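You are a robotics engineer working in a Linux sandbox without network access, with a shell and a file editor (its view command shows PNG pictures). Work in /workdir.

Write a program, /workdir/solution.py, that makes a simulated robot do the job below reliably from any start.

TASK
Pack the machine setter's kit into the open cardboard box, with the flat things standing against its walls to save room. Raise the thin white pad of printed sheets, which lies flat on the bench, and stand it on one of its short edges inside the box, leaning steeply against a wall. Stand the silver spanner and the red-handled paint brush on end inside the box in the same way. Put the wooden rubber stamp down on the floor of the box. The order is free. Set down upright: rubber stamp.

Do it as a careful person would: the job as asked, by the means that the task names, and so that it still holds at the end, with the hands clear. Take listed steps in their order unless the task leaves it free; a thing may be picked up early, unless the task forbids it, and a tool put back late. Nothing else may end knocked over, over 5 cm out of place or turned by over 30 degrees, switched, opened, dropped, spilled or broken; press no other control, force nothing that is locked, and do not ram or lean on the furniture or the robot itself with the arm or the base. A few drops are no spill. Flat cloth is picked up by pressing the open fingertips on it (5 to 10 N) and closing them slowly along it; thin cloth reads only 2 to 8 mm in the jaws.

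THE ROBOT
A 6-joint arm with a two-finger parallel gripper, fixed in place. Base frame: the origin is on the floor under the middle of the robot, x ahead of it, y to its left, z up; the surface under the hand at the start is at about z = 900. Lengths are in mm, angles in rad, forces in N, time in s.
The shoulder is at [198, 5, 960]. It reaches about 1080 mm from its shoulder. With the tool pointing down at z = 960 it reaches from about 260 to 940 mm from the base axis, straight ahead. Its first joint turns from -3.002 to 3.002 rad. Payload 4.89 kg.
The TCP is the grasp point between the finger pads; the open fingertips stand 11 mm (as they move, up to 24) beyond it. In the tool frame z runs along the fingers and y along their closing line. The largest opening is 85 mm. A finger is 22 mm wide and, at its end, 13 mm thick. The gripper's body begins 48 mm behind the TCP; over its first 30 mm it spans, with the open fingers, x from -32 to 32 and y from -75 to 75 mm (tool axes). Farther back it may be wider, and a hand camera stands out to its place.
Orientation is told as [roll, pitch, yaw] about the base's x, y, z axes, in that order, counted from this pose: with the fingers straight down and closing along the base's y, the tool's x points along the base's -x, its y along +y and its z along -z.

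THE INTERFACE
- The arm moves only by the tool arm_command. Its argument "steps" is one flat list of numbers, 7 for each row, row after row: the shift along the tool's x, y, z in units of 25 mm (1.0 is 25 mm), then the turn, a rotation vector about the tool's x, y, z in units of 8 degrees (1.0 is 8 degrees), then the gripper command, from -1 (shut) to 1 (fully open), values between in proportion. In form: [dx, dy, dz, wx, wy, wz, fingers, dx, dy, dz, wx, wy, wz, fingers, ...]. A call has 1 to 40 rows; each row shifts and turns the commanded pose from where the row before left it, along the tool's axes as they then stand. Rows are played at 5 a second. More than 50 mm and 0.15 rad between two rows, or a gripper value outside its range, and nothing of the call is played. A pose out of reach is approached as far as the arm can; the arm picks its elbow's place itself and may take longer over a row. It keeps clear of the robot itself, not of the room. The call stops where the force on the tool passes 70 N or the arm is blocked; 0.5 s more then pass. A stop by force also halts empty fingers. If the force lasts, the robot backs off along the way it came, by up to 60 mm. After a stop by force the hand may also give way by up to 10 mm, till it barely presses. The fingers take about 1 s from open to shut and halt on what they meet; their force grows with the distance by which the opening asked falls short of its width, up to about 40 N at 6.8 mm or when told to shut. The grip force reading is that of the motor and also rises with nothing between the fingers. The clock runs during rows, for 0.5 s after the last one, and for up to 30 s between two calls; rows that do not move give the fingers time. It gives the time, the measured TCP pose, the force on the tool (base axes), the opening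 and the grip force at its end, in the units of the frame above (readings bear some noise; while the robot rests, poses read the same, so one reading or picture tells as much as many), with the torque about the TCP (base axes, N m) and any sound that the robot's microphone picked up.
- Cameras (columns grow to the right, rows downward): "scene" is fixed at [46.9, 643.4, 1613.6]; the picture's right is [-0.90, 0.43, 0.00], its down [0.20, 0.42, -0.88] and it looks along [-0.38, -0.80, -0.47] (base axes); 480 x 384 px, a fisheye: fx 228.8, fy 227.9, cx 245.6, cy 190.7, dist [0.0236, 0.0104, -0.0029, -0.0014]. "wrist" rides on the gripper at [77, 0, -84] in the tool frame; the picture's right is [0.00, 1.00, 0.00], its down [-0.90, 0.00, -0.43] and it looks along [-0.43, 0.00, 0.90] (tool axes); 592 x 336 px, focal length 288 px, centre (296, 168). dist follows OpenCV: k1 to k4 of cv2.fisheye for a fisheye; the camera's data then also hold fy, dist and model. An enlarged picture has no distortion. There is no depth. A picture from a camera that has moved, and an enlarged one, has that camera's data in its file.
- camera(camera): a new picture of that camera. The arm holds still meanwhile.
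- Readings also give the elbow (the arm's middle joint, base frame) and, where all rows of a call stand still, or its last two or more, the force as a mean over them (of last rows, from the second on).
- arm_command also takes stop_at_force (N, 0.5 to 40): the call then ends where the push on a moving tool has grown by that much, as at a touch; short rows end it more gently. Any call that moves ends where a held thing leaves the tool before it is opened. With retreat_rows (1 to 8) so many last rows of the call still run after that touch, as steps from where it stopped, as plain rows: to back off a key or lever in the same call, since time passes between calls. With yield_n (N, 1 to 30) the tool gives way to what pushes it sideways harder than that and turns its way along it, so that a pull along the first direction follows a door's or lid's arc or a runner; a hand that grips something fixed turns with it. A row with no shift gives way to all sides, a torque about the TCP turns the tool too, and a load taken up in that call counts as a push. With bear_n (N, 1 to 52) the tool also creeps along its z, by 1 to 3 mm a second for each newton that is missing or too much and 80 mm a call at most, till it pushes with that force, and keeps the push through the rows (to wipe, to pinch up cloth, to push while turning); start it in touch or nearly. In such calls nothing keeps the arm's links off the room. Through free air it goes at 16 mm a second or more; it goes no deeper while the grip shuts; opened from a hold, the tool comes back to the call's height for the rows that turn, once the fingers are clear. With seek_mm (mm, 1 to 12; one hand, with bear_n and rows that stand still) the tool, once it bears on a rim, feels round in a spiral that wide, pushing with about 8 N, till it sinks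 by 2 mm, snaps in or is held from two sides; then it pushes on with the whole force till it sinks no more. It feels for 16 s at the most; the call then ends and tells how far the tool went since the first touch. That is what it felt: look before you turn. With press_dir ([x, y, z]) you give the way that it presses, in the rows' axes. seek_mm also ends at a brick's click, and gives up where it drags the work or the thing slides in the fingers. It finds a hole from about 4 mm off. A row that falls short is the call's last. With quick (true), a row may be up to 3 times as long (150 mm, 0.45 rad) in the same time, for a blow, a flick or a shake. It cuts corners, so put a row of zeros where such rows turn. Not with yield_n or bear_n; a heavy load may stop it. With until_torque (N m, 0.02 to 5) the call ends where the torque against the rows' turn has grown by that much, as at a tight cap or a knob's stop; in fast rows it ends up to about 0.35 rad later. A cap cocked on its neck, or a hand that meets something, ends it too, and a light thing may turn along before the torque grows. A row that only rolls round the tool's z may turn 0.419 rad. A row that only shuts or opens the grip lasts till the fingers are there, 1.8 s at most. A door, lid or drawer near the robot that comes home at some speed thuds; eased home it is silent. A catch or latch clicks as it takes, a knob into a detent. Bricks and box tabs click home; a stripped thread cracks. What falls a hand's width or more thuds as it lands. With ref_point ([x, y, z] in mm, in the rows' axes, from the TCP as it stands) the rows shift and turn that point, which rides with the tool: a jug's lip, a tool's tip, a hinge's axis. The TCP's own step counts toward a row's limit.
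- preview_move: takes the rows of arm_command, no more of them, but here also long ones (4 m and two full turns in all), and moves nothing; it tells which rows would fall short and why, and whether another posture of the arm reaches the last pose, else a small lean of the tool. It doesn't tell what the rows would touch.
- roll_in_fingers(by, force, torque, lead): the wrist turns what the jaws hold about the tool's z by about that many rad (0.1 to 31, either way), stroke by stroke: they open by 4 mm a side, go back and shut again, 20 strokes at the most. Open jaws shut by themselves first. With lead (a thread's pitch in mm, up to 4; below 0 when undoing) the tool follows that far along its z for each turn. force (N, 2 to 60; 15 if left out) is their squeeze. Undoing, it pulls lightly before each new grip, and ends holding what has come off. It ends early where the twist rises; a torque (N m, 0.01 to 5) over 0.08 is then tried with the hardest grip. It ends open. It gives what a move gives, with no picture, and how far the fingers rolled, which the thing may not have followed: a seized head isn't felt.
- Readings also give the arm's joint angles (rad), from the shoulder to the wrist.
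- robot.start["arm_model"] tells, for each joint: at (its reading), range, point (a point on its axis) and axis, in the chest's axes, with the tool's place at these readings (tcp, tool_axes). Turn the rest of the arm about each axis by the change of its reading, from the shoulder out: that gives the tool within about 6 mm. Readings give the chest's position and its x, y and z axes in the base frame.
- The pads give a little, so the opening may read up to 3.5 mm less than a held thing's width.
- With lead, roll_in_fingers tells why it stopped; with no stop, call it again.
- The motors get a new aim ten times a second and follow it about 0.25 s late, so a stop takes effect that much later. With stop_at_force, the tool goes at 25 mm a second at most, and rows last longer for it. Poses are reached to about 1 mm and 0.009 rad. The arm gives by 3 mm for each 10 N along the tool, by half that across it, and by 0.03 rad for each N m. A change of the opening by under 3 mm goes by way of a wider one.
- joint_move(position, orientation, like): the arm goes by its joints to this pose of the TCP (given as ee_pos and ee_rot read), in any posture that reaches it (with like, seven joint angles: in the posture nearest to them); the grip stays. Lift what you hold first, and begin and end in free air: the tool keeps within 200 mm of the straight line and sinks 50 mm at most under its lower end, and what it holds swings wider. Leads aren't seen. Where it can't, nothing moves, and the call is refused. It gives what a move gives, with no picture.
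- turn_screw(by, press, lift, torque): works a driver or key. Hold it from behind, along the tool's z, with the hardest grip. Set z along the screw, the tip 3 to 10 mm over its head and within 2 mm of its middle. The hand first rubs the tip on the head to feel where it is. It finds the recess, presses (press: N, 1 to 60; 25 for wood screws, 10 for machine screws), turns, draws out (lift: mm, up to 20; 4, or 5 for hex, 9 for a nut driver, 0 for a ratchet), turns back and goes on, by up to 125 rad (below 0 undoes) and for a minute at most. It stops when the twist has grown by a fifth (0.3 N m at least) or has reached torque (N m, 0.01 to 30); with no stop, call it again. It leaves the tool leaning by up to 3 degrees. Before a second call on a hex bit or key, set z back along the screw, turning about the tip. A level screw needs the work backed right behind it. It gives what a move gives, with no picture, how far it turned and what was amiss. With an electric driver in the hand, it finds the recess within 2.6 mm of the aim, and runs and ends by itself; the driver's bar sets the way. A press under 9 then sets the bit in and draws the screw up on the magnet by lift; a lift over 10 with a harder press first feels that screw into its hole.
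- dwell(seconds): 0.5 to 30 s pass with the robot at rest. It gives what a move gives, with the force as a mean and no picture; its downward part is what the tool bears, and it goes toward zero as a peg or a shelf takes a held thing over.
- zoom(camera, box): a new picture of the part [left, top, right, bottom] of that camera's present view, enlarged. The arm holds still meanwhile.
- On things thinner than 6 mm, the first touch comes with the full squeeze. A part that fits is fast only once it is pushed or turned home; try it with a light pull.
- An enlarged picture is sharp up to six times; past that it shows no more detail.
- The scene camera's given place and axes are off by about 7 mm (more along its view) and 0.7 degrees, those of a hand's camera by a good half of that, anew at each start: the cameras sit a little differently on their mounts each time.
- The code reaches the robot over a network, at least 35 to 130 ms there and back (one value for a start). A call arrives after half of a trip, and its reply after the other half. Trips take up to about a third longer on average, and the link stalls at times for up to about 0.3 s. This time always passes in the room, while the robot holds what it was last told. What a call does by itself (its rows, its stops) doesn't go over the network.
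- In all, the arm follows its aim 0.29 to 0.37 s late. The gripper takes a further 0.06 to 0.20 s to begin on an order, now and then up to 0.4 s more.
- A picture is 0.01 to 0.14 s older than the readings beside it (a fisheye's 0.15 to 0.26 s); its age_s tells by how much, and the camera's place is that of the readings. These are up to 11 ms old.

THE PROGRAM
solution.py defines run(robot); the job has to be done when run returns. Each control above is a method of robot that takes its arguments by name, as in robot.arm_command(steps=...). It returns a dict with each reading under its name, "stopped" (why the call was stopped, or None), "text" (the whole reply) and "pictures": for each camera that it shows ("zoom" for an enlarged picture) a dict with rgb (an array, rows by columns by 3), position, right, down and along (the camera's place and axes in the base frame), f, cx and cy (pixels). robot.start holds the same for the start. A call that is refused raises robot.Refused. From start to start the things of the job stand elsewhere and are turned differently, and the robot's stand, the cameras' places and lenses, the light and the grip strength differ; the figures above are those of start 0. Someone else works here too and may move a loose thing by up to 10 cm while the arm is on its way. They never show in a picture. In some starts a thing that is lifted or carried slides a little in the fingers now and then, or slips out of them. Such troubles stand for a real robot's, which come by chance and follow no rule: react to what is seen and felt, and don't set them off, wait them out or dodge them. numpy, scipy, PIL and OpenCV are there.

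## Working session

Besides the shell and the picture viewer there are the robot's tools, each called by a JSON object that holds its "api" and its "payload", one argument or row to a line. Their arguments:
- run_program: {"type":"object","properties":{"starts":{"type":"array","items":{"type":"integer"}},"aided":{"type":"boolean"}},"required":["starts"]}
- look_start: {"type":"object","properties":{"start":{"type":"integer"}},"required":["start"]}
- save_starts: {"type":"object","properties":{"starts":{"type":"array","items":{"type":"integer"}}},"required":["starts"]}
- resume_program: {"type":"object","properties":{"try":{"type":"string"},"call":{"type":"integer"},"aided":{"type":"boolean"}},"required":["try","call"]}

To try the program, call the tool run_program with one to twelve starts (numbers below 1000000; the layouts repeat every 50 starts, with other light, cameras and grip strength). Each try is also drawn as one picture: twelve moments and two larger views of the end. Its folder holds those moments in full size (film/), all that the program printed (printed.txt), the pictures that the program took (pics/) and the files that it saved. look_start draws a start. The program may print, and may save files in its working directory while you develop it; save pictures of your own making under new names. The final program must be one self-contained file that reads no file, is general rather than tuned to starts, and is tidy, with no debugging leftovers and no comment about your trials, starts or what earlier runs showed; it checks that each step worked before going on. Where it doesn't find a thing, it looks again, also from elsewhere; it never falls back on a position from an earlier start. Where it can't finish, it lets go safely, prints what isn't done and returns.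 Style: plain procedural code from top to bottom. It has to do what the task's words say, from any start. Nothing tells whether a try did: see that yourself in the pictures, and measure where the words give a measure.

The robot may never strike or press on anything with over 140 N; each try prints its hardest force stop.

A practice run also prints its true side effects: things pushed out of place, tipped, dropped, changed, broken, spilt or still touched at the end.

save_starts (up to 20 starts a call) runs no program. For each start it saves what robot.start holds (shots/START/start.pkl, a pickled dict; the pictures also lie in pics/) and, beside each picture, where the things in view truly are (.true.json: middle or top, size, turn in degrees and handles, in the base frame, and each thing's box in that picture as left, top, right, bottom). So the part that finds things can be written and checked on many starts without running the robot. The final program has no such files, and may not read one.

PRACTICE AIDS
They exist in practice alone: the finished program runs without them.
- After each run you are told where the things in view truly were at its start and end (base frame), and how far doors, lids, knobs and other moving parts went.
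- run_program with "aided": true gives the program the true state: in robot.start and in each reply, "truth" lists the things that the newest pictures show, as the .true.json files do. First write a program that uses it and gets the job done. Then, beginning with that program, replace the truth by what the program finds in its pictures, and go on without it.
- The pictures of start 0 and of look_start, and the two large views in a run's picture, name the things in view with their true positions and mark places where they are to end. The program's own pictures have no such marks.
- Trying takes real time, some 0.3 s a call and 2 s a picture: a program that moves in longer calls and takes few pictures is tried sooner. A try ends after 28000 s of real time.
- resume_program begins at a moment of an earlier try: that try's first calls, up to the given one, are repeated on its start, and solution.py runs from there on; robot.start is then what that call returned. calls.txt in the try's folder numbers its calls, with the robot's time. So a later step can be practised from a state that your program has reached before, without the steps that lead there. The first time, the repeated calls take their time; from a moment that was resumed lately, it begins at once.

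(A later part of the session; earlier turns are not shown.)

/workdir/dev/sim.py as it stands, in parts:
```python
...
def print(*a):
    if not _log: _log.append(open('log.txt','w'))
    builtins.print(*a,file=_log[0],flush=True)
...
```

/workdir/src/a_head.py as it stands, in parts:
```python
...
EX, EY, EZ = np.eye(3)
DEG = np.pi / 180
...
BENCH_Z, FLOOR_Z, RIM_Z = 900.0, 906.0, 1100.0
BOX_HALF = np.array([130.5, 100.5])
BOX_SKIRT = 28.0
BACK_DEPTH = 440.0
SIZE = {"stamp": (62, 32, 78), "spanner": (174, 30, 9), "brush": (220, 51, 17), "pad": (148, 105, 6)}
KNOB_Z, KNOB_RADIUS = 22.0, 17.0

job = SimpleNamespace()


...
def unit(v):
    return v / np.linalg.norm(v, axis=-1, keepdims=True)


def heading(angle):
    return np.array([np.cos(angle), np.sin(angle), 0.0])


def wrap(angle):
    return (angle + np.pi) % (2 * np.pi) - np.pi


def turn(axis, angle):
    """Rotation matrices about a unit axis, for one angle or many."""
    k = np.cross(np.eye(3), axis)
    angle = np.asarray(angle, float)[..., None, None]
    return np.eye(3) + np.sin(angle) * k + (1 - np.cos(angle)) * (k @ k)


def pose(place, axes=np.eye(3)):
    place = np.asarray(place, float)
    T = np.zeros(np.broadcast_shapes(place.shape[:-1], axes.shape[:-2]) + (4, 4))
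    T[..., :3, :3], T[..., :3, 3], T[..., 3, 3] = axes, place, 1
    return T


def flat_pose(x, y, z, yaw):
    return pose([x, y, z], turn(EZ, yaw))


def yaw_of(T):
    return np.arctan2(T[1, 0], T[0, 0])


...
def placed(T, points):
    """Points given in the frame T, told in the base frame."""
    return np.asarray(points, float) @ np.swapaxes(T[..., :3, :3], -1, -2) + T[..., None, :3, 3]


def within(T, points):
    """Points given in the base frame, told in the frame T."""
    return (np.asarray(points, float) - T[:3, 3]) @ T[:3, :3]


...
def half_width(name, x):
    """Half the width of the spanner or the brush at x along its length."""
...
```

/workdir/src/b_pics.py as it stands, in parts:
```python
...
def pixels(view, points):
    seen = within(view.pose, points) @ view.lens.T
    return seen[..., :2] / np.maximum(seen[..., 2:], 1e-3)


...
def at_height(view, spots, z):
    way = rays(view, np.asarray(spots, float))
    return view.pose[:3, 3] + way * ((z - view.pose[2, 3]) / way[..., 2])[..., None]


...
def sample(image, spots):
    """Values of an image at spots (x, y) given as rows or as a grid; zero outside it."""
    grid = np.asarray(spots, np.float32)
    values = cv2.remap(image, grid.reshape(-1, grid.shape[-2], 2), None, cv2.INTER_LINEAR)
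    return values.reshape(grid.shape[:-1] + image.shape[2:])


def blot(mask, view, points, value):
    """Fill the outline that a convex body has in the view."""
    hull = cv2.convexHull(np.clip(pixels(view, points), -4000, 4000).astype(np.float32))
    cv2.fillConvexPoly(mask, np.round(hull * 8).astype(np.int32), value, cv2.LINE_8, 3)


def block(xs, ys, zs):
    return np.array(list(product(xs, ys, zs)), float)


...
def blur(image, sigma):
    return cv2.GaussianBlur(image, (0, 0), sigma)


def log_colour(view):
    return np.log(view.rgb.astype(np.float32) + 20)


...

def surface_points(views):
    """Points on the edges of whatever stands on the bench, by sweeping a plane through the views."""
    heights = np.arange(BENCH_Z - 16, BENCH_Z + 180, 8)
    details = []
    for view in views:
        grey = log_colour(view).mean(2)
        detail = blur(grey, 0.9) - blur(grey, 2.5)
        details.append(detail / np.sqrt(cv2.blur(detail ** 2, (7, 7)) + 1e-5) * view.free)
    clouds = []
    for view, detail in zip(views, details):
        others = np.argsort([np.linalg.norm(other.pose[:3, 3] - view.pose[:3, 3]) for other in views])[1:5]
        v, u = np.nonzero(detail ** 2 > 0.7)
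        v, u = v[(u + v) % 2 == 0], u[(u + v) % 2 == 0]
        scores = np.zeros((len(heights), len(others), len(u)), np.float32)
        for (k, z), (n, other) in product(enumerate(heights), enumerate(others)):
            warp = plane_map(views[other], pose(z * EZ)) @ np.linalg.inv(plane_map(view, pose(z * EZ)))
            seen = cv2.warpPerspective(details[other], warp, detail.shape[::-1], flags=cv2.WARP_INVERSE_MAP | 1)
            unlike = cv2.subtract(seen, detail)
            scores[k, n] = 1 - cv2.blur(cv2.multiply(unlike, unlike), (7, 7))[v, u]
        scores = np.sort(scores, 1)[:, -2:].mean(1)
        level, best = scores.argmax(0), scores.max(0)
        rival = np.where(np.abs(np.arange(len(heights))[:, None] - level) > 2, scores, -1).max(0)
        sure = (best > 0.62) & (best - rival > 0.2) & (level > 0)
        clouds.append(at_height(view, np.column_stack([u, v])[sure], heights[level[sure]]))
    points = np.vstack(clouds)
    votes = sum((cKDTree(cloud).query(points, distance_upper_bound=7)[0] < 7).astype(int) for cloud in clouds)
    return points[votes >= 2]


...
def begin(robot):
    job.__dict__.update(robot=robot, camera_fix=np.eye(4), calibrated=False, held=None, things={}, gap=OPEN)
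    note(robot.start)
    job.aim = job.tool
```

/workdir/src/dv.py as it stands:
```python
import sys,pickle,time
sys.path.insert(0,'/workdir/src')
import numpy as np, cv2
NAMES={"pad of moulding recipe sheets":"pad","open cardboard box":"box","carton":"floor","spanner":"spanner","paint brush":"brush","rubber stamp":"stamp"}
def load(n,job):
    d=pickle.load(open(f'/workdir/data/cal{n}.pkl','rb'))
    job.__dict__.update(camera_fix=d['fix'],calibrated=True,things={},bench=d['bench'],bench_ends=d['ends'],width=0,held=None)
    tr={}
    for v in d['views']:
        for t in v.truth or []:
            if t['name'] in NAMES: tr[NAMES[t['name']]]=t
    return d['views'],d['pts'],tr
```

View /workdir/dev/v.png

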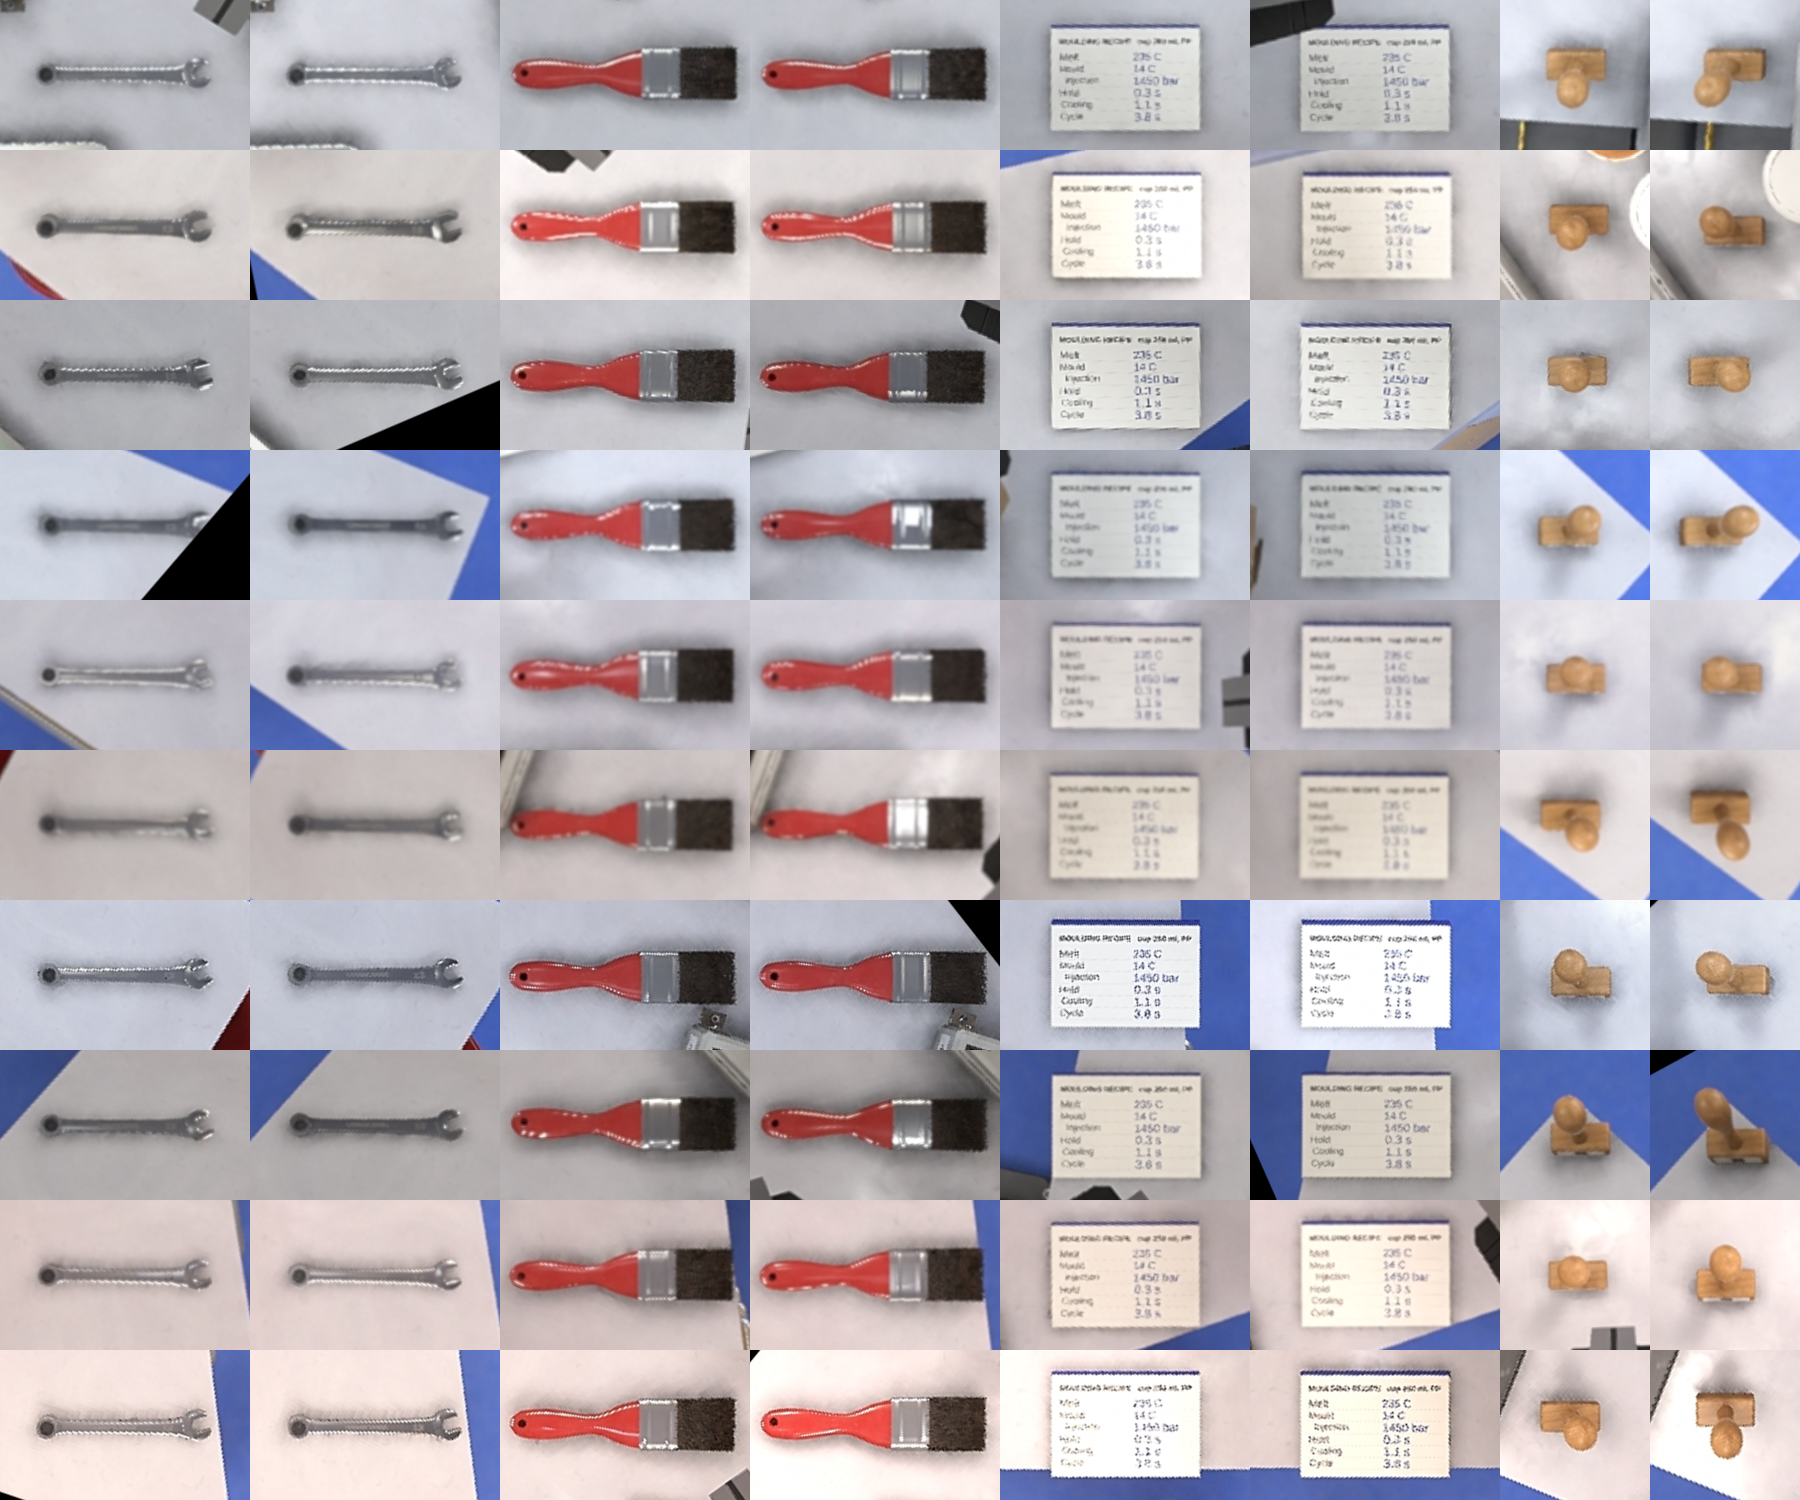

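```bash
cd /workdir && cat > src/c_find.py <<'EOF'


# ---------------------------------------------------------------- finding things

def ramp(value, low, high):
    return np.clip((value - low) / (high - low), 0, 1)


def disc(radius):
    return cv2.getStructuringElement(cv2.MORPH_ELLIPSE, (2 * int(radius / CELL) + 1,) * 2)


def warmth(colour):
    """How much each pixel has the hue of wood or cardboard."""
    red, green, blue = np.moveaxis(colour, -1, 0)
    return ramp(red - blue, 0.22, 0.36) * ramp(red - green, 0.65, 0.5) * ramp(red - green, 0.04, 0.1)


def traits_of(colour, level):
    """Maps of the TRAITS, and two of edge direction, for a picture laid out in cells."""
    red, green, blue = np.moveaxis(colour, -1, 0)
    grey = colour.mean(2)
    dx, dy = (cv2.Sobel(grey, cv2.CV_32F, *order, scale=1 / 8) for order in ((1, 0), (0, 1)))
    power = blur(dx * dx + dy * dy, 1.0)
    tint = blur(blue - (red + green) / 2, 0.8)
    return np.array([
        np.ones_like(grey),
        ramp(red - green, 0.45, 0.75),
        warmth(colour),
        ramp(level - grey, 0.7, 1.1),
        ramp(np.abs(red - blue), 0.25, 0.45),
        ramp(cv2.morphologyEx(tint, cv2.MORPH_TOPHAT, np.ones((9, 9))), 0.03, 0.2),
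        ramp(blur(cv2.morphologyEx(grey, cv2.MORPH_BLACKHAT, np.ones((7, 7))), 1.5), 0.015, 0.08),
        ramp(cv2.morphologyEx(blur(grey, 1.0), cv2.MORPH_BLACKHAT, np.ones((21, 21))), 0.05, 0.5),
        power / (power + 0.025 ** 2),
        blur(dx * dx - dy * dy, 1.0) / (power + 0.025 ** 2),
        blur(2 * dx * dy, 1.0) / (power + 0.025 ** 2)])


def trait_maps(views, plane, half, masks):
    """The traits on a patch of a plane, blended over the views; the last 12 are edges by direction."""
    x, y = np.meshgrid(*(np.arange(-reach, reach + CELL, CELL, np.float32) for reach in half))
    points = placed(plane, np.dstack([x, y, 0 * x]))
    sums = np.zeros((len(TRAITS) + 2,) + x.shape, np.float32)
    for view, mask in zip(views, masks):
        spots = pixels(view, points).astype(np.float32)
        seen = cv2.erode(sample(mask, spots), np.ones((5, 5))) > 0
        if seen.any():
            rows, columns = np.nonzero(seen)
            part = np.s_[max(rows.min() - 8, 0):rows.max() + 8, max(columns.min() - 8, 0):columns.max() + 8]
            far = np.linalg.norm(points[part] - view.pose[:3, 3], axis=-1)
            colour = blur(log_colour(view), max(0.5, 0.4 * CELL * view.lens[0, 0] / far[seen[part]].min()))
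            laid_out = cv2.remap(colour, spots[part], None, cv2.INTER_LINEAR, borderMode=cv2.BORDER_REPLICATE)
            traits = traits_of(laid_out, np.percentile(colour[view.free > 0].mean(1), 80))
            sums[:, part[0], part[1]] += traits * (seen[part] * (1000 / far) ** 4).astype(np.float32)
    maps = sums / np.maximum(sums[0], 1e-6)
    edges = [maps[-2] * np.cos(angle) + maps[-1] * np.sin(angle) for angle in np.arange(12) * np.pi / 6]
    return np.concatenate([maps[:-2], edges]).astype(np.float32)


def outline(name, grown=0.0):
    """Points (x, y, direction of the normal) round a thing as seen from above."""
    if name in ("spanner", "brush"):
        x = np.linspace(-0.5, 0.5, 60) * SIZE[name][0]
        side = np.column_stack([x, half_width(name, x)])
        corners = np.vstack([side * [1, -1], side[::-1]])
    else:
        half = RIM_HALF if name == "box" else np.array(SIZE[name][:2]) / 2
        corners = np.array([(-1, -1), (1, -1), (1, 1), (-1, 1)]) * half
    corners = np.vstack([corners, corners[0]])
    legs = np.diff(corners, axis=0)
    way = np.concatenate([[0], np.cumsum(np.linalg.norm(legs, axis=1))])
    stops = (np.arange(48) + 0.5) * way[-1] / 48
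    leg = unit(legs[np.searchsorted(way, stops) - 1])
    normal = np.column_stack([leg[:, 1], -leg[:, 0]])
    points = np.column_stack([np.interp(stops, way, values) for values in corners.T]) + grown * normal
    return np.column_stack([points, np.arctan2(normal[:, 1], normal[:, 0])])


def looks_of(name):
    """What a thing looks like from above: rows of x, y, direction, trait and weight."""
    def patch(xs, ys):
        return block(xs, ys, [0])

    rim = outline(name)
    if name == "box":
        cues = [("warm", 0.7, outline(name, -3)), ("warm", -0.7, outline(name, 3)), ("warm", 0.3, outline(name, -15)),
                ("warm", -0.3, outline(name, 15))]
    elif name == "spanner":
        body = patch(range(-60, 61, 10), [0])
        cues = [("edge", 0.5, rim), ("shade", 0.25, body), ("shade", 0.15, patch([-78, -74], [-2, 2])),
                ("busy", 0.1, patch([64, 72, 80], [-11, 11])), ("busy", -0.6, outline(name, 13)),
                ("vivid", -0.5, body), ("dark", -0.2, body)]
    elif name == "brush":
        cues = [("edge", 0.3, rim), ("red", 0.4, outline(name, -6)[rim[:, 0] < 6]), ("red", -0.3, outline(name, 6)),
                ("dark", 0.3, patch([55, 80, 104], [-19, 0, 19])), ("dark", -0.3, outline(name, 6)),
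                ("red", -0.1, patch([18, 40], [-15, 0, 15])), ("dark", -0.1, patch([18, 40], [-15, 0, 15]))]
    else:
        text = np.vstack([patch([-58, -46, 14, 26], range(-40, 21, 12)), patch(range(-60, 61, 12), [36])])
        blank = np.vstack([patch([-12, -2, 62], range(-40, 21, 12)), patch([48], [-40, -28, 8, 20])])
        cues = [("edge", 0.45, rim), ("spine", 0.2, patch(range(-66, 67, 12), [50.5])), ("ink", 0.35, text),
                ("ink", -0.35, blank), ("vivid", -0.5, text), ("dark", -0.5, text)]
    return np.vstack([np.column_stack([spots, np.tile([(*TRAITS, "edge").index(trait), weight / len(spots)], (len(spots), 1))])
                      for trait, weight, spots in cues])


def probes_at(looks, yaw):
    """Cell offsets and map numbers of a thing's probes when it is turned by yaw."""
    direction = np.round((looks[:, 2] + yaw) * 12 / np.pi) % 12
    layers = looks[:, 3] + np.where(looks[:, 3] == len(TRAITS), direction, 0)
    return looks[:, :2] @ turn(EZ, yaw)[:2, :2].T / CELL, layers.astype(int)


def match(name, views, plane, half, masks=None, count=1):
    """The best places for a thing with its top in the plane and its middle within `half` of the origin.

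    Each is (likeness of what is seen, share that is seen, pose).
    """
    looks = looks_of(name)
    border = int(np.linalg.norm(looks[:, :2], axis=1).max() / (2 * CELL)) + 2
    half = (np.ceil(np.array(half) / (2 * CELL)) + border) * 2 * CELL
    maps = trait_maps(views, plane, half, masks or [view.free for view in views])
    coarse = np.array([cv2.pyrDown(layer) for layer in maps])
    height, width = np.array(coarse.shape[1:]) - 2 * border
    best, best_yaw = np.full((height, width), -1, np.float32), np.zeros((height, width))
    for yaw in np.arange(0, 180 if name == "box" else 360, 4) * DEG:
        offsets, layers = probes_at(looks, yaw)
        score = np.zeros_like(best)
        for (u, v), layer, weight in zip(np.round(offsets / 2).astype(int) + border, layers, looks[:, 4]):
            cv2.scaleAdd(coarse[layer, v:v + height, u:u + width], weight, score, score)
        best_yaw[score > best] = yaw
        best = np.maximum(best, score)

    def probe(x, layers):
        spots = probes_at(looks, x[2] / 60)[0] + (x[:2] + half) / CELL
        return ndimage.map_coordinates(maps, [layers, spots[:, 1], spots[:, 0]], order=1)

    found = []
    for _ in range(count + 2):
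        v, u = np.unravel_index(best.argmax(), best.shape)
        x = np.array([*((np.array([u, v]) + border) * 2 * CELL - half), 60 * best_yaw[v, u]])
        layers = probes_at(looks, best_yaw[v, u])[1]
        fit = climb(lambda x: probe(x, layers) @ looks[:, 4], x, 2.0)
        share = probe(fit, 0 * layers) @ np.maximum(looks[:, 4], 0)
        score = probe(fit, layers) @ looks[:, 4]
        found.append((score / max(share, 0.6), share, plane @ flat_pose(*fit[:2], 0, fit[2] / 60)))
        cv2.circle(best, (int(u), int(v)), 8, -1, -1)
    return sorted(found, key=lambda entry: -entry[0])[:count]


def climb(worth, start, step):
    """The nearest summit of a function."""
    simplex = start + np.vstack([0 * start, step * np.eye(len(start))])
    options = dict(initial_simplex=simplex, xatol=0.05, fatol=1e-4)
    return minimize(lambda x: -worth(x), start, method="Nelder-Mead", options=options).x
EOF
python - <<'EOF'
import re
s=open('/workdir/src/a_head.py').read()
s=s.replace('''BOX_SKIRT = 28.0
''','''RIM_HALF = BOX_HALF + 3.5
BOX_SKIRT = 28.0
''')
s=s.replace('''job = SimpleNamespace()
''','''# Pictures are laid out on a plane in cells of this size, and each cell is rated for these traits.
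CELL = 1.5
TRAITS = ("seen", "red", "warm", "dark", "vivid", "spine", "ink", "shade", "busy")

job = SimpleNamespace()
''')
open('/workdir/src/a_head.py','w').write(s)
EOF
cat > src/mk.sh <<'EOF'
cd /workdir/src && cat a_head.py b_pics.py c_find.py $(ls d_*.py 2>/dev/null) > lib.py
EOF
sh src/mk.sh
cat > src/t3.py <<'EOF'
from dv import *
from lib import *
for n in sys.argv[1:]:
    views,pts,tr=load(n,job)
    o=f'{n:>3} '
    t0=time.time()
    for name,z in (('box',1100),('spanner',904),('brush',910),('pad',906)):
        plane=job.bench@pose([250,job.bench_ends.mean(),z-900])
        r=match(name,views,plane,(250,820),count=4)
        T=r[0][2]; t=tr.get('floor' if name=='box' else name) or tr.get(name)
        c=t.get('centre',t.get('top')); Tt=flat_pose(*c,np.radians(t['yaw']))
        e=within(Tt,T[:3,3]); a=np.degrees(wrap(yaw_of(T)-yaw_of(Tt))); 
        if name=='box': a=(a+90)%180-90
        riv=max([x[0] for x in r if np.linalg.norm(x[2][:2,3]-T[:2,3])>80]+[0])
        o+=f'| {name[:3]} {r[0][0]:.2f} ({r[1][0]:.2f} {riv:.2f}) {e[0]:4.1f} {e[1]:4.1f} {a:4.1f} '
    print(o,round(time.time()-t0,1))
EOF
python src/t3.py 9 27 20 23 43 12 17 5 0 28
```

```text
  9 | box 0.45 (0.45 0.00)  1.3 -2.2 -1.0 | spa 0.64 (0.57 0.57) -1.5  0.5  0.4 | bru 0.92 (0.92 0.40)  3.0 -1.0  0.8 | pad 0.87 (0.41 0.00) -0.1 -1.1 -0.3  15.8
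 27 | box 0.46 (0.33 0.00)  3.9  4.3 -0.4 | spa 0.73 (0.73 0.58) -3.0  0.1  0.3 | bru 0.82 (0.82 0.37)  3.1 -0.6  0.8 | pad 0.87 (0.38 0.00)  0.8  1.4 -0.5  16.1
 20 | box 0.55 (0.43 0.00)  2.1  6.1 -1.1 | spa 0.67 (0.58 0.58)  2.4  0.7  0.9 | bru 0.89 (0.89 0.40)  0.5 -1.8  0.4 | pad 0.89 (0.43 0.00)  0.1 -0.1 -0.2  18.5
 23 | box 0.56 (0.37 0.00) -0.7 -0.4 -0.0 | spa 0.70 (0.68 0.58)  3.6  0.4 -0.1 | bru 0.81 (0.81 0.37)  1.7  2.4  0.8 | pad 0.72 (0.32 0.00) -0.1  2.3 -0.8  16.2
 43 | box 0.48 (0.33 0.00)  0.4  0.1  0.0 | spa 0.66 (0.66 0.43) -0.0 -0.7 -0.1 | bru 0.77 (0.77 0.37)  1.7  2.1  0.7 | pad 0.74 (0.32 0.00) -0.0  0.5 -0.6  18.4
 12 | box 0.47 (0.33 0.00)  1.4 -0.3 -0.1 | spa 0.73 (0.73 0.00)  0.5  0.1 -0.3 | bru 0.88 (0.88 0.44)  0.1  2.1  0.0 | pad 0.79 (0.34 0.00) -0.9  0.8 -0.6  26.5
 17 | box 0.55 (0.52 0.00)  3.4 -1.6  0.3 | spa 0.71 (0.55 0.00)  3.3  1.0  0.2 | bru 0.88 (0.88 0.42)  0.8 -0.7 -1.2 | pad 0.94 (0.39 0.37)  0.7  2.2  0.0  21.2
  5 | box 0.53 (0.52 0.00) 18.4 -0.7  0.9 | spa 0.75 (0.74 0.54)  0.9 -2.1 -0.1 | bru 0.82 (0.82 0.36)  2.3  0.7 -0.8 | pad 0.85 (0.40 0.00)  0.9  1.3  0.1  24.8
  0 | box 0.46 (0.37 0.00) -4.7 -1.3 -0.6 | spa 0.67 (0.59 0.56)  0.1  0.1 -0.8 | bru 0.87 (0.87 0.41)  0.4  1.3  1.1 | pad 0.91 (0.41 0.00)  0.0  2.3 -0.0  30.2
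 28 | box 0.53 (0.49 0.00)  3.8  3.7 -0.4 | spa 0.65 (0.59 0.56)  2.5 -0.6 -0.2 | bru 0.91 (0.91 0.41)  0.2  0.2 -0.3 | pad 0.93 (0.45 0.00) -0.9  2.7 -0.0  24.4
```

```bash
cd /workdir && cat > src/v4.py <<'EOF'
from dv import *
from lib import *
ims=[]
for n in sys.argv[1:]:
    views,pts,tr=load(n,job)
    t=tr.get('floor') or tr['box']; c=t.get('centre',t.get('top')); T=flat_pose(c[0],c[1],1100,np.radians(t['yaw']))
    views.sort(key=lambda v:np.linalg.norm(pixels(v,T[:3,3])-[296,110]))
    for v in views[:2]:
        im=cv2.resize(v.rgb,None,fx=1.5,fy=1.5,interpolation=cv2.INTER_CUBIC)
        for p in (pixels(v,placed(T,outline('box')*[1,1,0]))+.5)*1.5-.5: cv2.circle(im,tuple(np.round(p*8).astype(int)),8,(0,255,0),-1,shift=3)
        ims.append(im)
    print(n,tr['box'],tr.get('floor'))
cv2.imwrite('/workdir/dev/v.png',np.vstack([np.hstack(ims[i:i+2]) for i in range(0,len(ims),2)])[...,::-1])
EOF
python src/v4.py 27 5 9
cat > src/t4.py <<'EOF'
from dv import *
from lib import *
for n in sys.argv[1:]:
    views,pts,tr=load(n,job)
    plane=job.bench@pose([250,job.bench_ends.mean(),4])
    print(n,[(round(s,2),round(v,2),within(job.bench,T[:3,3])[:2].round().tolist(),round(np.degrees(yaw_of(T)-yaw_of(job.bench)))) for s,v,T in match('spanner',views,plane,(250,820),count=5)])
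EOF
python src/t4.py 9 0 | sed 's/np.float64//g'
```

```text
27 {'name': 'open cardboard box', 'centre': [393.0, -376.0, 1000.0], 'size': [308.0, 247.0, 200.0], 'yaw': -48.0, 'tilt': 0, 'foot_top_z': [900.0, 1100.0]} {'name': 'carton', 'top': [394.0, -373.0, 906.0], 'size': [261.0, 201.0], 'yaw': -48.0}
5 {'name': 'open cardboard box', 'centre': [460.0, -73.0, 1000.0], 'size': [308.0, 247.0, 200.0], 'yaw': -166.0, 'tilt': 0, 'foot_top_z': [900.0, 1100.0]} {'name': 'carton', 'top': [463.0, -75.0, 906.0], 'size': [261.0, 201.0], 'yaw': -166.0}
9 {'name': 'open cardboard box', 'centre': [548.0, 421.0, 1000.0], 'size': [308.0, 247.0, 200.0], 'yaw': 59.0, 'tilt': 0, 'foot_top_z': [900.0, 1100.0]} {'name': 'carton', 'top': [545.0, 421.0, 906.0], 'size': [261.0, 201.0], 'yaw': 59.0}
9 [((0.64), (1.0), [281.0, 580.0], -181), ((0.57), (1.0), [379.0, 643.0], -179), ((0.56), (1.0), [373.0, 643.0], -179), ((0.56), (1.0), [415.0, 642.0], -1), ((0.55), (1.0), [429.0, 642.0], -1)]
0 [((0.67), (1.0), [117.0, 723.0], 170), ((0.59), (1.0), [121.0, 723.0], -11), ((0.56), (1.0), [412.0, 642.0], 0), ((0.56), (1.0), [412.0, 642.0], 0), ((0.55), (1.0), [383.0, 643.0], 180)]
```

View /workdir/dev/v.png

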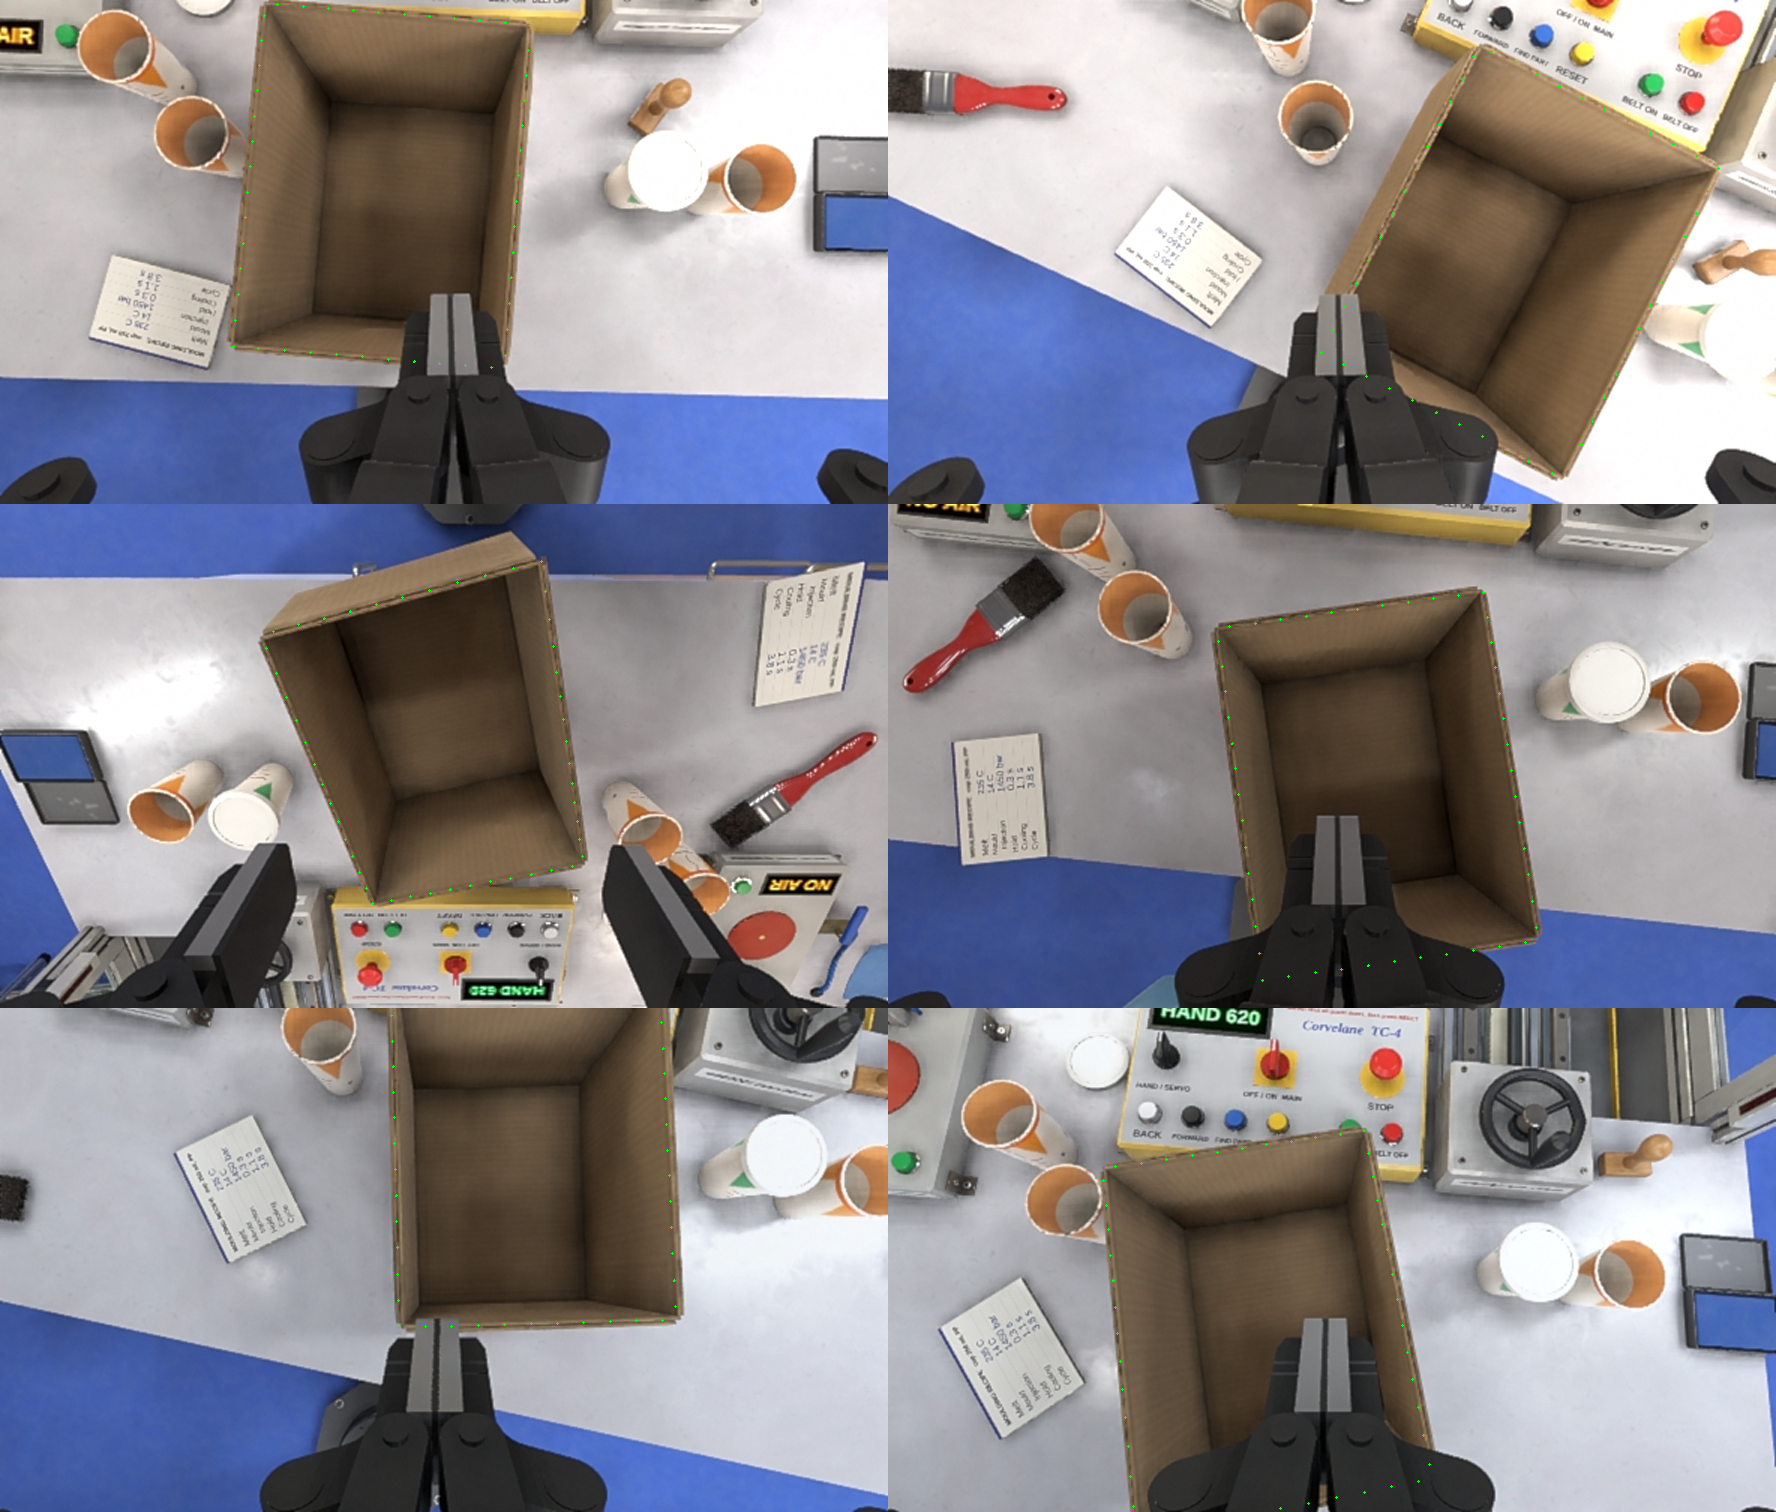

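```bash
cd /workdir && cat > src/t5.py <<'EOF'
from dv import *
from lib import *
for n in sys.argv[1:]:
    views,pts,tr=load(n,job)
    t=tr.get('floor') or tr['box']; c=t.get('centre',t.get('top')); T=flat_pose(c[0],c[1],1100,np.radians(t['yaw']))
    S=flat_pose(*tr['stamp']['centre'],np.radians(tr['stamp']['yaw']))
    A=[];B=[]
    for v in views:
        col=blur(log_colour(v),0.8); lev=np.percentile(col[v.free>0].mean(1),80)
        def get(P):
            px=pixels(v,P); ok=sample(v.free,px)>0; c=sample(col,px)[ok]; return np.column_stack([c[:,0]-c[:,2],c[:,0]-c[:,1],c.mean(1)-lev])
        A.append(get(placed(T,block(np.arange(-125,126,8),np.arange(-95,96,8),[0]))))
        if np.linalg.norm(v.pose[:2,3]-S[:2,3])<330: B.append(get(placed(S,np.vstack([block(range(-10,11,4),range(-10,11,4),[22]),block(range(-26,27,4),range(-12,13,4),[-20])]))))
    A=np.vstack(A);B=np.vstack(B)
    f=lambda X:' '.join(str(np.percentile(X[:,k],q).round(2)) for k,q in ((0,[1,50,99]),(1,[1,50,99]),(2,[1,50,99])))
    g=lambda X:' '.join(str(np.percentile(X[:,k],[15,50,95]).round(2)) for k in range(3))
    print(n,'box',f(A),'| stamp',g(B))
EOF
python src/t5.py 9 27 20 23 43 12 17 5 0 28
```

```text
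9 box [0.29 0.38 0.48] [0.12 0.16 0.2 ] [-1.52 -0.94 -0.48] | stamp [0.47 0.53 0.6 ] [0.2  0.22 0.25] [-0.51 -0.38 -0.18]
27 box [0.36 0.44 0.54] [0.16 0.19 0.23] [-1.68 -0.97 -0.49] | stamp [0.53 0.61 0.68] [0.24 0.27 0.3 ] [-0.64 -0.46 -0.29]
20 box [0.3  0.38 0.5 ] [0.13 0.16 0.22] [-1.59 -0.91 -0.35] | stamp [0.47 0.54 0.62] [0.21 0.23 0.27] [-0.56 -0.42 -0.27]
23 box [0.28 0.35 0.43] [0.12 0.15 0.19] [-1.59 -0.96 -0.53] | stamp [0.4  0.49 0.57] [0.18 0.21 0.25] [-0.56 -0.4  -0.26]
43 box [0.32 0.4  0.51] [0.15 0.19 0.24] [-1.55 -0.91 -0.38] | stamp [0.44 0.52 0.59] [0.22 0.24 0.28] [-0.54 -0.41 -0.26]
12 box [0.39 0.46 0.58] [0.17 0.21 0.26] [-1.55 -0.94 -0.4 ] | stamp [0.55 0.62 0.67] [0.25 0.27 0.29] [-0.52 -0.41 -0.21]
17 box [0.27 0.34 0.48] [0.12 0.16 0.22] [-1.79 -1.1  -0.39] | stamp [0.41 0.47 0.56] [0.19 0.21 0.25] [-0.51 -0.38 -0.22]
5 box [0.35 0.42 0.52] [0.15 0.18 0.24] [-1.63 -0.97 -0.53] | stamp [0.54 0.6  0.67] [0.25 0.27 0.3 ] [-0.54 -0.44 -0.21]
0 box [0.43 0.5  0.61] [0.2  0.24 0.29] [-1.59 -0.91 -0.51] | stamp [0.58 0.65 0.73] [0.27 0.3  0.34] [-0.53 -0.4  -0.25]
28 box [0.44 0.51 0.62] [0.21 0.24 0.3 ] [-1.65 -0.89 -0.31] | stamp [0.52 0.66 0.74] [0.25 0.3  0.34] [-0.46 -0.34 -0.17]
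```

```bash
cd /workdir && python - <<'EOF'
s=open('src/a_head.py').read()
s=s.replace("RIM_HALF = BOX_HALF + 3.5","RIM_HALF = BOX_HALF + 7")
open('src/a_head.py','w').write(s)
s=open('src/b_pics.py').read()
s=s.replace('''    return np.log(view.rgb.astype(np.float32) + 20)
''','''    return np.log(view.rgb.astype(np.float32) + 20) - job.cast
''')
s=s.replace('''def surface_points(views):''','''def balance_white(views):
    """Find the camera's colour cast from the grey of the bench."""
    colours = np.vstack([np.log(view.rgb[::4, ::4].reshape(-1, 3) + 20.0) for view in views])
    tints = colours - colours.mean(1, keepdims=True)
    pale = (np.abs(tints).max(1) < 0.12) & (colours.min(1) > np.log(140)) & (colours.max(1) < np.log(255))
    job.cast = np.median(tints[pale], 0).astype(np.float32)


def surface_points(views):''')
s=s.replace("calibrated=False,","calibrated=False, cast=0,")
open('src/b_pics.py','w').write(s)
s=open('src/c_find.py').read()
s=s.replace("return ramp(red - blue, 0.22, 0.36) * ramp(red - green, 0.65, 0.5) * ramp(red - green, 0.04, 0.1)",
 "return ramp(red - blue, 0.17, 0.31) * ramp(red - blue, 0.85, 0.72) * ramp(red - green, 0.48, 0.38)")
s=s.replace('''def disc(radius):
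    return cv2.getStructuringElement(cv2.MORPH_ELLIPSE, (2 * int(radius / CELL) + 1,) * 2)


''','')
s=s.replace('''        cues = [("edge", 0.5, rim), ("shade", 0.25, body), ("shade", 0.15, patch([-78, -74], [-2, 2])),
                ("busy", 0.1, patch([64, 72, 80], [-11, 11])), ("busy", -0.6, outline(name, 13)),
''','''        ends = patch([-106, -99, 101, 108], [-5, 0, 5])
        cues = [("edge", 0.5, rim), ("shade", 0.2, body), ("shade", 0.2, patch([-78, -75], [-1.5, 1.5])),
                ("busy", 0.1, patch([64, 72, 80], [-11, 11])), ("busy", -0.5, outline(name, 13)), ("shade", -0.4, ends),
''')
s=s.replace("patch(range(-66, 67, 12), [50.5])","patch(range(-66, 67, 12), [51])")
s=s.replace("stops = (np.arange(48) + 0.5) * way[-1] / 48","stops = (np.arange(48) + 0.5) * way[-1] / 48")
s+='''

def stamp_shape(view, T):
    """Mask of the pixels that the stamp would fill."""
    ring = np.array([heading(angle) for angle in np.arange(8) * np.pi / 4])
    knob = [ring * KNOB_RADIUS * np.cos(lift) + (KNOB_Z + KNOB_RADIUS * np.sin(lift)) * EZ
            for lift in np.array([-0.6, 0, 0.6, 1.2])]
    shape = np.zeros(view.free.shape, np.uint8)
    for part in (block((-31, 31), (-16, 16), (-36, -17)), np.vstack([7 * ring - 17 * EZ, 10 * ring + 10 * EZ]), np.vstack(knob)):
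        blot(shape, view, placed(T, part), 1)
    return shape


def stamp_likeness(cuts, T):
    """How much more wood the views show within the stamp's outline than just round it."""
    sums = np.zeros(4)
    for cut in cuts:
        shape = stamp_shape(cut, T)
        ring = cv2.dilate(shape, np.ones((7, 7))) - shape
        sums += [np.vdot(area, values) for area in (shape, ring) for values in (cut.wood, cut.free)]
    return sums[0] / max(sums[1], 350 * len(cuts)) - sums[2] / max(sums[3], 1)


def cut_out(view, wood, mask, point):
    """The surroundings of a point in a view, at a fixed scale."""
    scale = np.linalg.norm(point - view.pose[:3, 3]) / view.lens[0, 0] / CELL
    warp = np.diag([scale, scale, 1])
    warp[:2, 2] = 55 - scale * pixels(view, point)
    wood, free = (cv2.warpAffine(np.float32(image), warp[:2], (110, 110)) for image in (wood * mask, mask))
    return SimpleNamespace(pose=view.pose, lens=warp @ view.lens, wood=wood, free=free)


def match_stamp(views, masks, woods, ground, allowed, rests):
    """The likeliest (likeness, pose) of the stamp on the level `ground`, at a place that is allowed."""
    seeds = []
    for view, mask, wood in zip(views, masks, woods):
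        blobs = cv2.morphologyEx(np.uint8(wood > 0.5) * mask, cv2.MORPH_OPEN, np.ones((3, 3)))
        _, _, stats, middles = cv2.connectedComponentsWithStats(blobs)
        for area, point in zip(stats[1:, 4], at_height(view, middles[1:], ground + 30)):
            area *= (within(view.pose, point)[2] / view.lens[0, 0]) ** 2
            if 900 < area < 7000 and allowed(point) and all(np.linalg.norm(point - seed) > 15 for seed in seeds):
                seeds.append(point)
    found = [(0.0, None)]
    for seed in seeds:
        order = np.argsort([np.linalg.norm(view.pose[:3, 3] - seed) for view in views])
        cuts = [cut_out(views[k], woods[k], masks[k], seed) for k in order]
        cuts = [cut for cut in cuts if cut.free[40:70, 40:70].mean() > 0.4][:4]
        trials = [(stamp_likeness(cuts, flat_pose(*seed[:2], ground, yaw) @ rest), yaw, rest)
                  for rest in rests for yaw in np.arange(12) * np.pi / 6]
        for likeness, yaw, rest in sorted(trials, key=lambda trial: -trial[0])[:4]:
            if likeness > 0.25:
                def stand(x):
                    return flat_pose(x[0], x[1], ground, x[2] / 25) @ rest
                T = stand(climb(lambda x: stamp_likeness(cuts, stand(x)), np.array([*seed[:2], 25 * yaw]), 5.0))
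                found.append((stamp_likeness(cuts, T), T))
    job.dbg = found
    return max(found, key=lambda entry: entry[0])


def box_hull(T):
    return placed(T, np.vstack([block(*np.outer(RIM_HALF + 3, (-1, 1)), (0, RIM_Z - BENCH_Z)),
                                block(*np.outer(BOX_HALF + BOX_SKIRT, (-1, 1)), (95,))]))


def beside_box(view):
    """Mask of the pixels that neither the hand nor the box hides."""
    mask = view.free.copy()
    blot(mask, view, box_hull(job.box), 0)
    return mask
'''
open('src/c_find.py','w').write(s)
s=open('src/dv.py').read()
s=s.replace("    tr={}\n","    import lib; lib.balance_white(d['views'])\n    tr={}\n")
open('src/dv.py','w').write(s)
EOF
sh src/mk.sh
cat > src/t6.py <<'EOF'
from dv import *
from lib import *
RESTS=[pose(39*EZ),pose(16.5*EZ,turn(EX,89*DEG)),pose(24*EZ,turn(EY,103*DEG))]
for n in sys.argv[1:]:
    views,pts,tr=load(n,job)
    t=tr.get('floor') or tr['box']; c=t.get('centre',t.get('top')); job.box=flat_pose(c[0],c[1],900,np.radians(t['yaw']))
    S=flat_pose(*tr['stamp']['centre'],np.radians(tr['stamp']['yaw']))
    t0=time.time()
    woods=[warmth(blur(log_colour(v),0.7)) for v in views]
    s,T=match_stamp(views,[beside_box(v) for v in views],woods,900,lambda p:0<within(job.bench,p)[0]<560,RESTS)
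    o=sorted(job.dbg[1:],key=lambda e:-e[0])
    riv=max([e[0] for e in o if np.linalg.norm(e[1][:3,3]-T[:3,3])>50]+[0]); lie=max([e[0] for e in o if e[1][2,2]<.9]+[0])
    print(n,job.cast.round(2),round(s,2),'riv',round(riv,2),'lie',round(lie,2),within(S,T[:3,3]).round(1),round((np.degrees(yaw_of(T)-yaw_of(S))+90)%180-90,1),len(o),round(time.time()-t0,1))
    t0=time.time()
    r=match('box',views,job.bench@pose([250,job.bench_ends.mean(),200]),(250,820))[0]
    v=min(views,key=lambda v:np.linalg.norm(v.pose[:2,3]-job.box[:2,3]))
    r2=match('box',[v],pose(r[2][:3,3]),(100,100))[0]
    for q in (r,r2): print('   box',round(q[0],2),round(q[1],2),within(job.box,q[2][:3,3])[:2].round(1),round((np.degrees(yaw_of(q[2])-yaw_of(job.box))+90)%180-90,1),end='')
    print('  cam',within(job.box,v.pose[:3,3])[:2].round(),round(time.time()-t0,1))
EOF
python src/t6.py 9 27 20 23 43 12 17 5 0 28; python src/t4.py 9 0 28| sed 's/np.float64//g'
```

```text
9 [-0.02 -0.01  0.02] 0.82 riv 0.47 lie 0.5 [-1.9 -1.9  0. ] 7.4 17 3.3
   box 0.58 1.0 [ 1.  -1.5] 0.2   box 0.85 0.59 [ 1.6 -0.4] -0.5  cam [-20. -40.] 5.3
27 [ 0.02 -0.01 -0.01] 0.83 riv 0.42 lie 0.42 [-0.2 -1.9  0. ] 0.7 14 2.7
   box 0.59 0.9 [0.7 1.2] 0.1   box 0.7 0.45 [-0.1 -0. ] -0.1  cam [34. 45.] 4.7
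20 [-0.01 -0.01  0.02] 0.83 riv 0 lie 0.56 [0.8 1.3 0. ] -1.0 4 1.9
   box 0.62 0.78 [-1.9  2.4] -1.2   box 0.95 0.59 [-1.2 -1.4] 0.8  cam [ 18. -46.] 4.3
23 [-0.03 -0.01  0.04] 0.76 riv 0.4 lie 0.58 [ 1.9 -0.7  0. ] 9.0 29 4.4
   box 0.58 1.0 [-2.  -0.1] 0.2   box 0.86 0.75 [-1.3 -0.8] 0.2  cam [-23. -37.] 4.3
43 [ 0.   -0.02  0.02] 0.8 riv 0.6 lie 0.41 [0.5 0.  0. ] 3.6 34 4.6
   box 0.49 1.0 [1.1 0.3] -0.1   box 0.94 0.65 [0.9 0.3] -0.3  cam [ 64. -13.] 4.4
12 [ 0.03 -0.01 -0.02] 0.81 riv 0.41 lie 0.41 [1.5 0.4 0. ] -9.3 27 4.3
   box 0.56 1.0 [ 1. -0.] 0.2   box 0.74 0.54 [ 1.5 -0.7] 0.5  cam [27. -8.] 4.5
17 [-0.02 -0.01  0.04] 0.79 riv 0.44 lie 0.52 [0.2 2.1 0. ] -6.6 16 2.7
   box 0.7 0.61 [-0.2 -0.1] 0.5   box 0.9 0.56 [-1.8  0.4] 0.5  cam [32. 79.] 5.3
5 [ 0.02 -0.01 -0.01] 0.74 riv 0.63 lie 0.41 [-0.3 -1.5  0. ] -11.0 17 2.7
   box 0.62 1.0 [14.3 -1.3] 0.3   box 0.97 0.64 [-0.7 -0.9] 0.6  cam [-11. -33.] 4.0
0 [ 0.05 -0.02 -0.03] 0.81 riv 0.4 lie 0.4 [0.3 2.4 0. ] -0.5 34 5.0
   box 0.57 0.93 [-1.4  0.7] 0.3   box 0.66 0.43 [-2.  -0.5] -0.4  cam [-48.  28.] 5.0
28 [ 0.06 -0.02 -0.04] 0.84 riv 0 lie 0.45 [-0.  -0.8  0. ] -2.8 5 1.7
   box 0.66 0.97 [-0.5  0.6] -0.0   box 0.81 0.5 [-0.2  1.1] 0.3  cam [ 49. -15.] 4.8
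9 [((0.68), (1.0), [280.0, 580.0], -181), ((0.51), (1.0), [387.0, 643.0], -179), ((0.48), (1.0), [390.0, 642.0], -1), ((0.47), (1.0), [419.0, 642.0], -2), ((0.47), (1.0), [430.0, 642.0], -1)]
0 [((0.7), (1.0), [117.0, 723.0], 170), ((0.52), (1.0), [400.0, 641.0], 182), ((0.52), (1.0), [400.0, 641.0], 182), ((0.51), (1.0), [400.0, 641.0], 182), ((0.49), (1.0), [412.0, 642.0], -1)]
28 [((0.68), (1.0), [91.0, 816.0], 173), ((0.61), (1.0), [102.0, 816.0], -9), ((0.51), (1.0), [401.0, 694.0], 182), ((0.46), (1.0), [428.0, 695.0], -2), ((0.46), (1.0), [428.0, 695.0], -2)]
```

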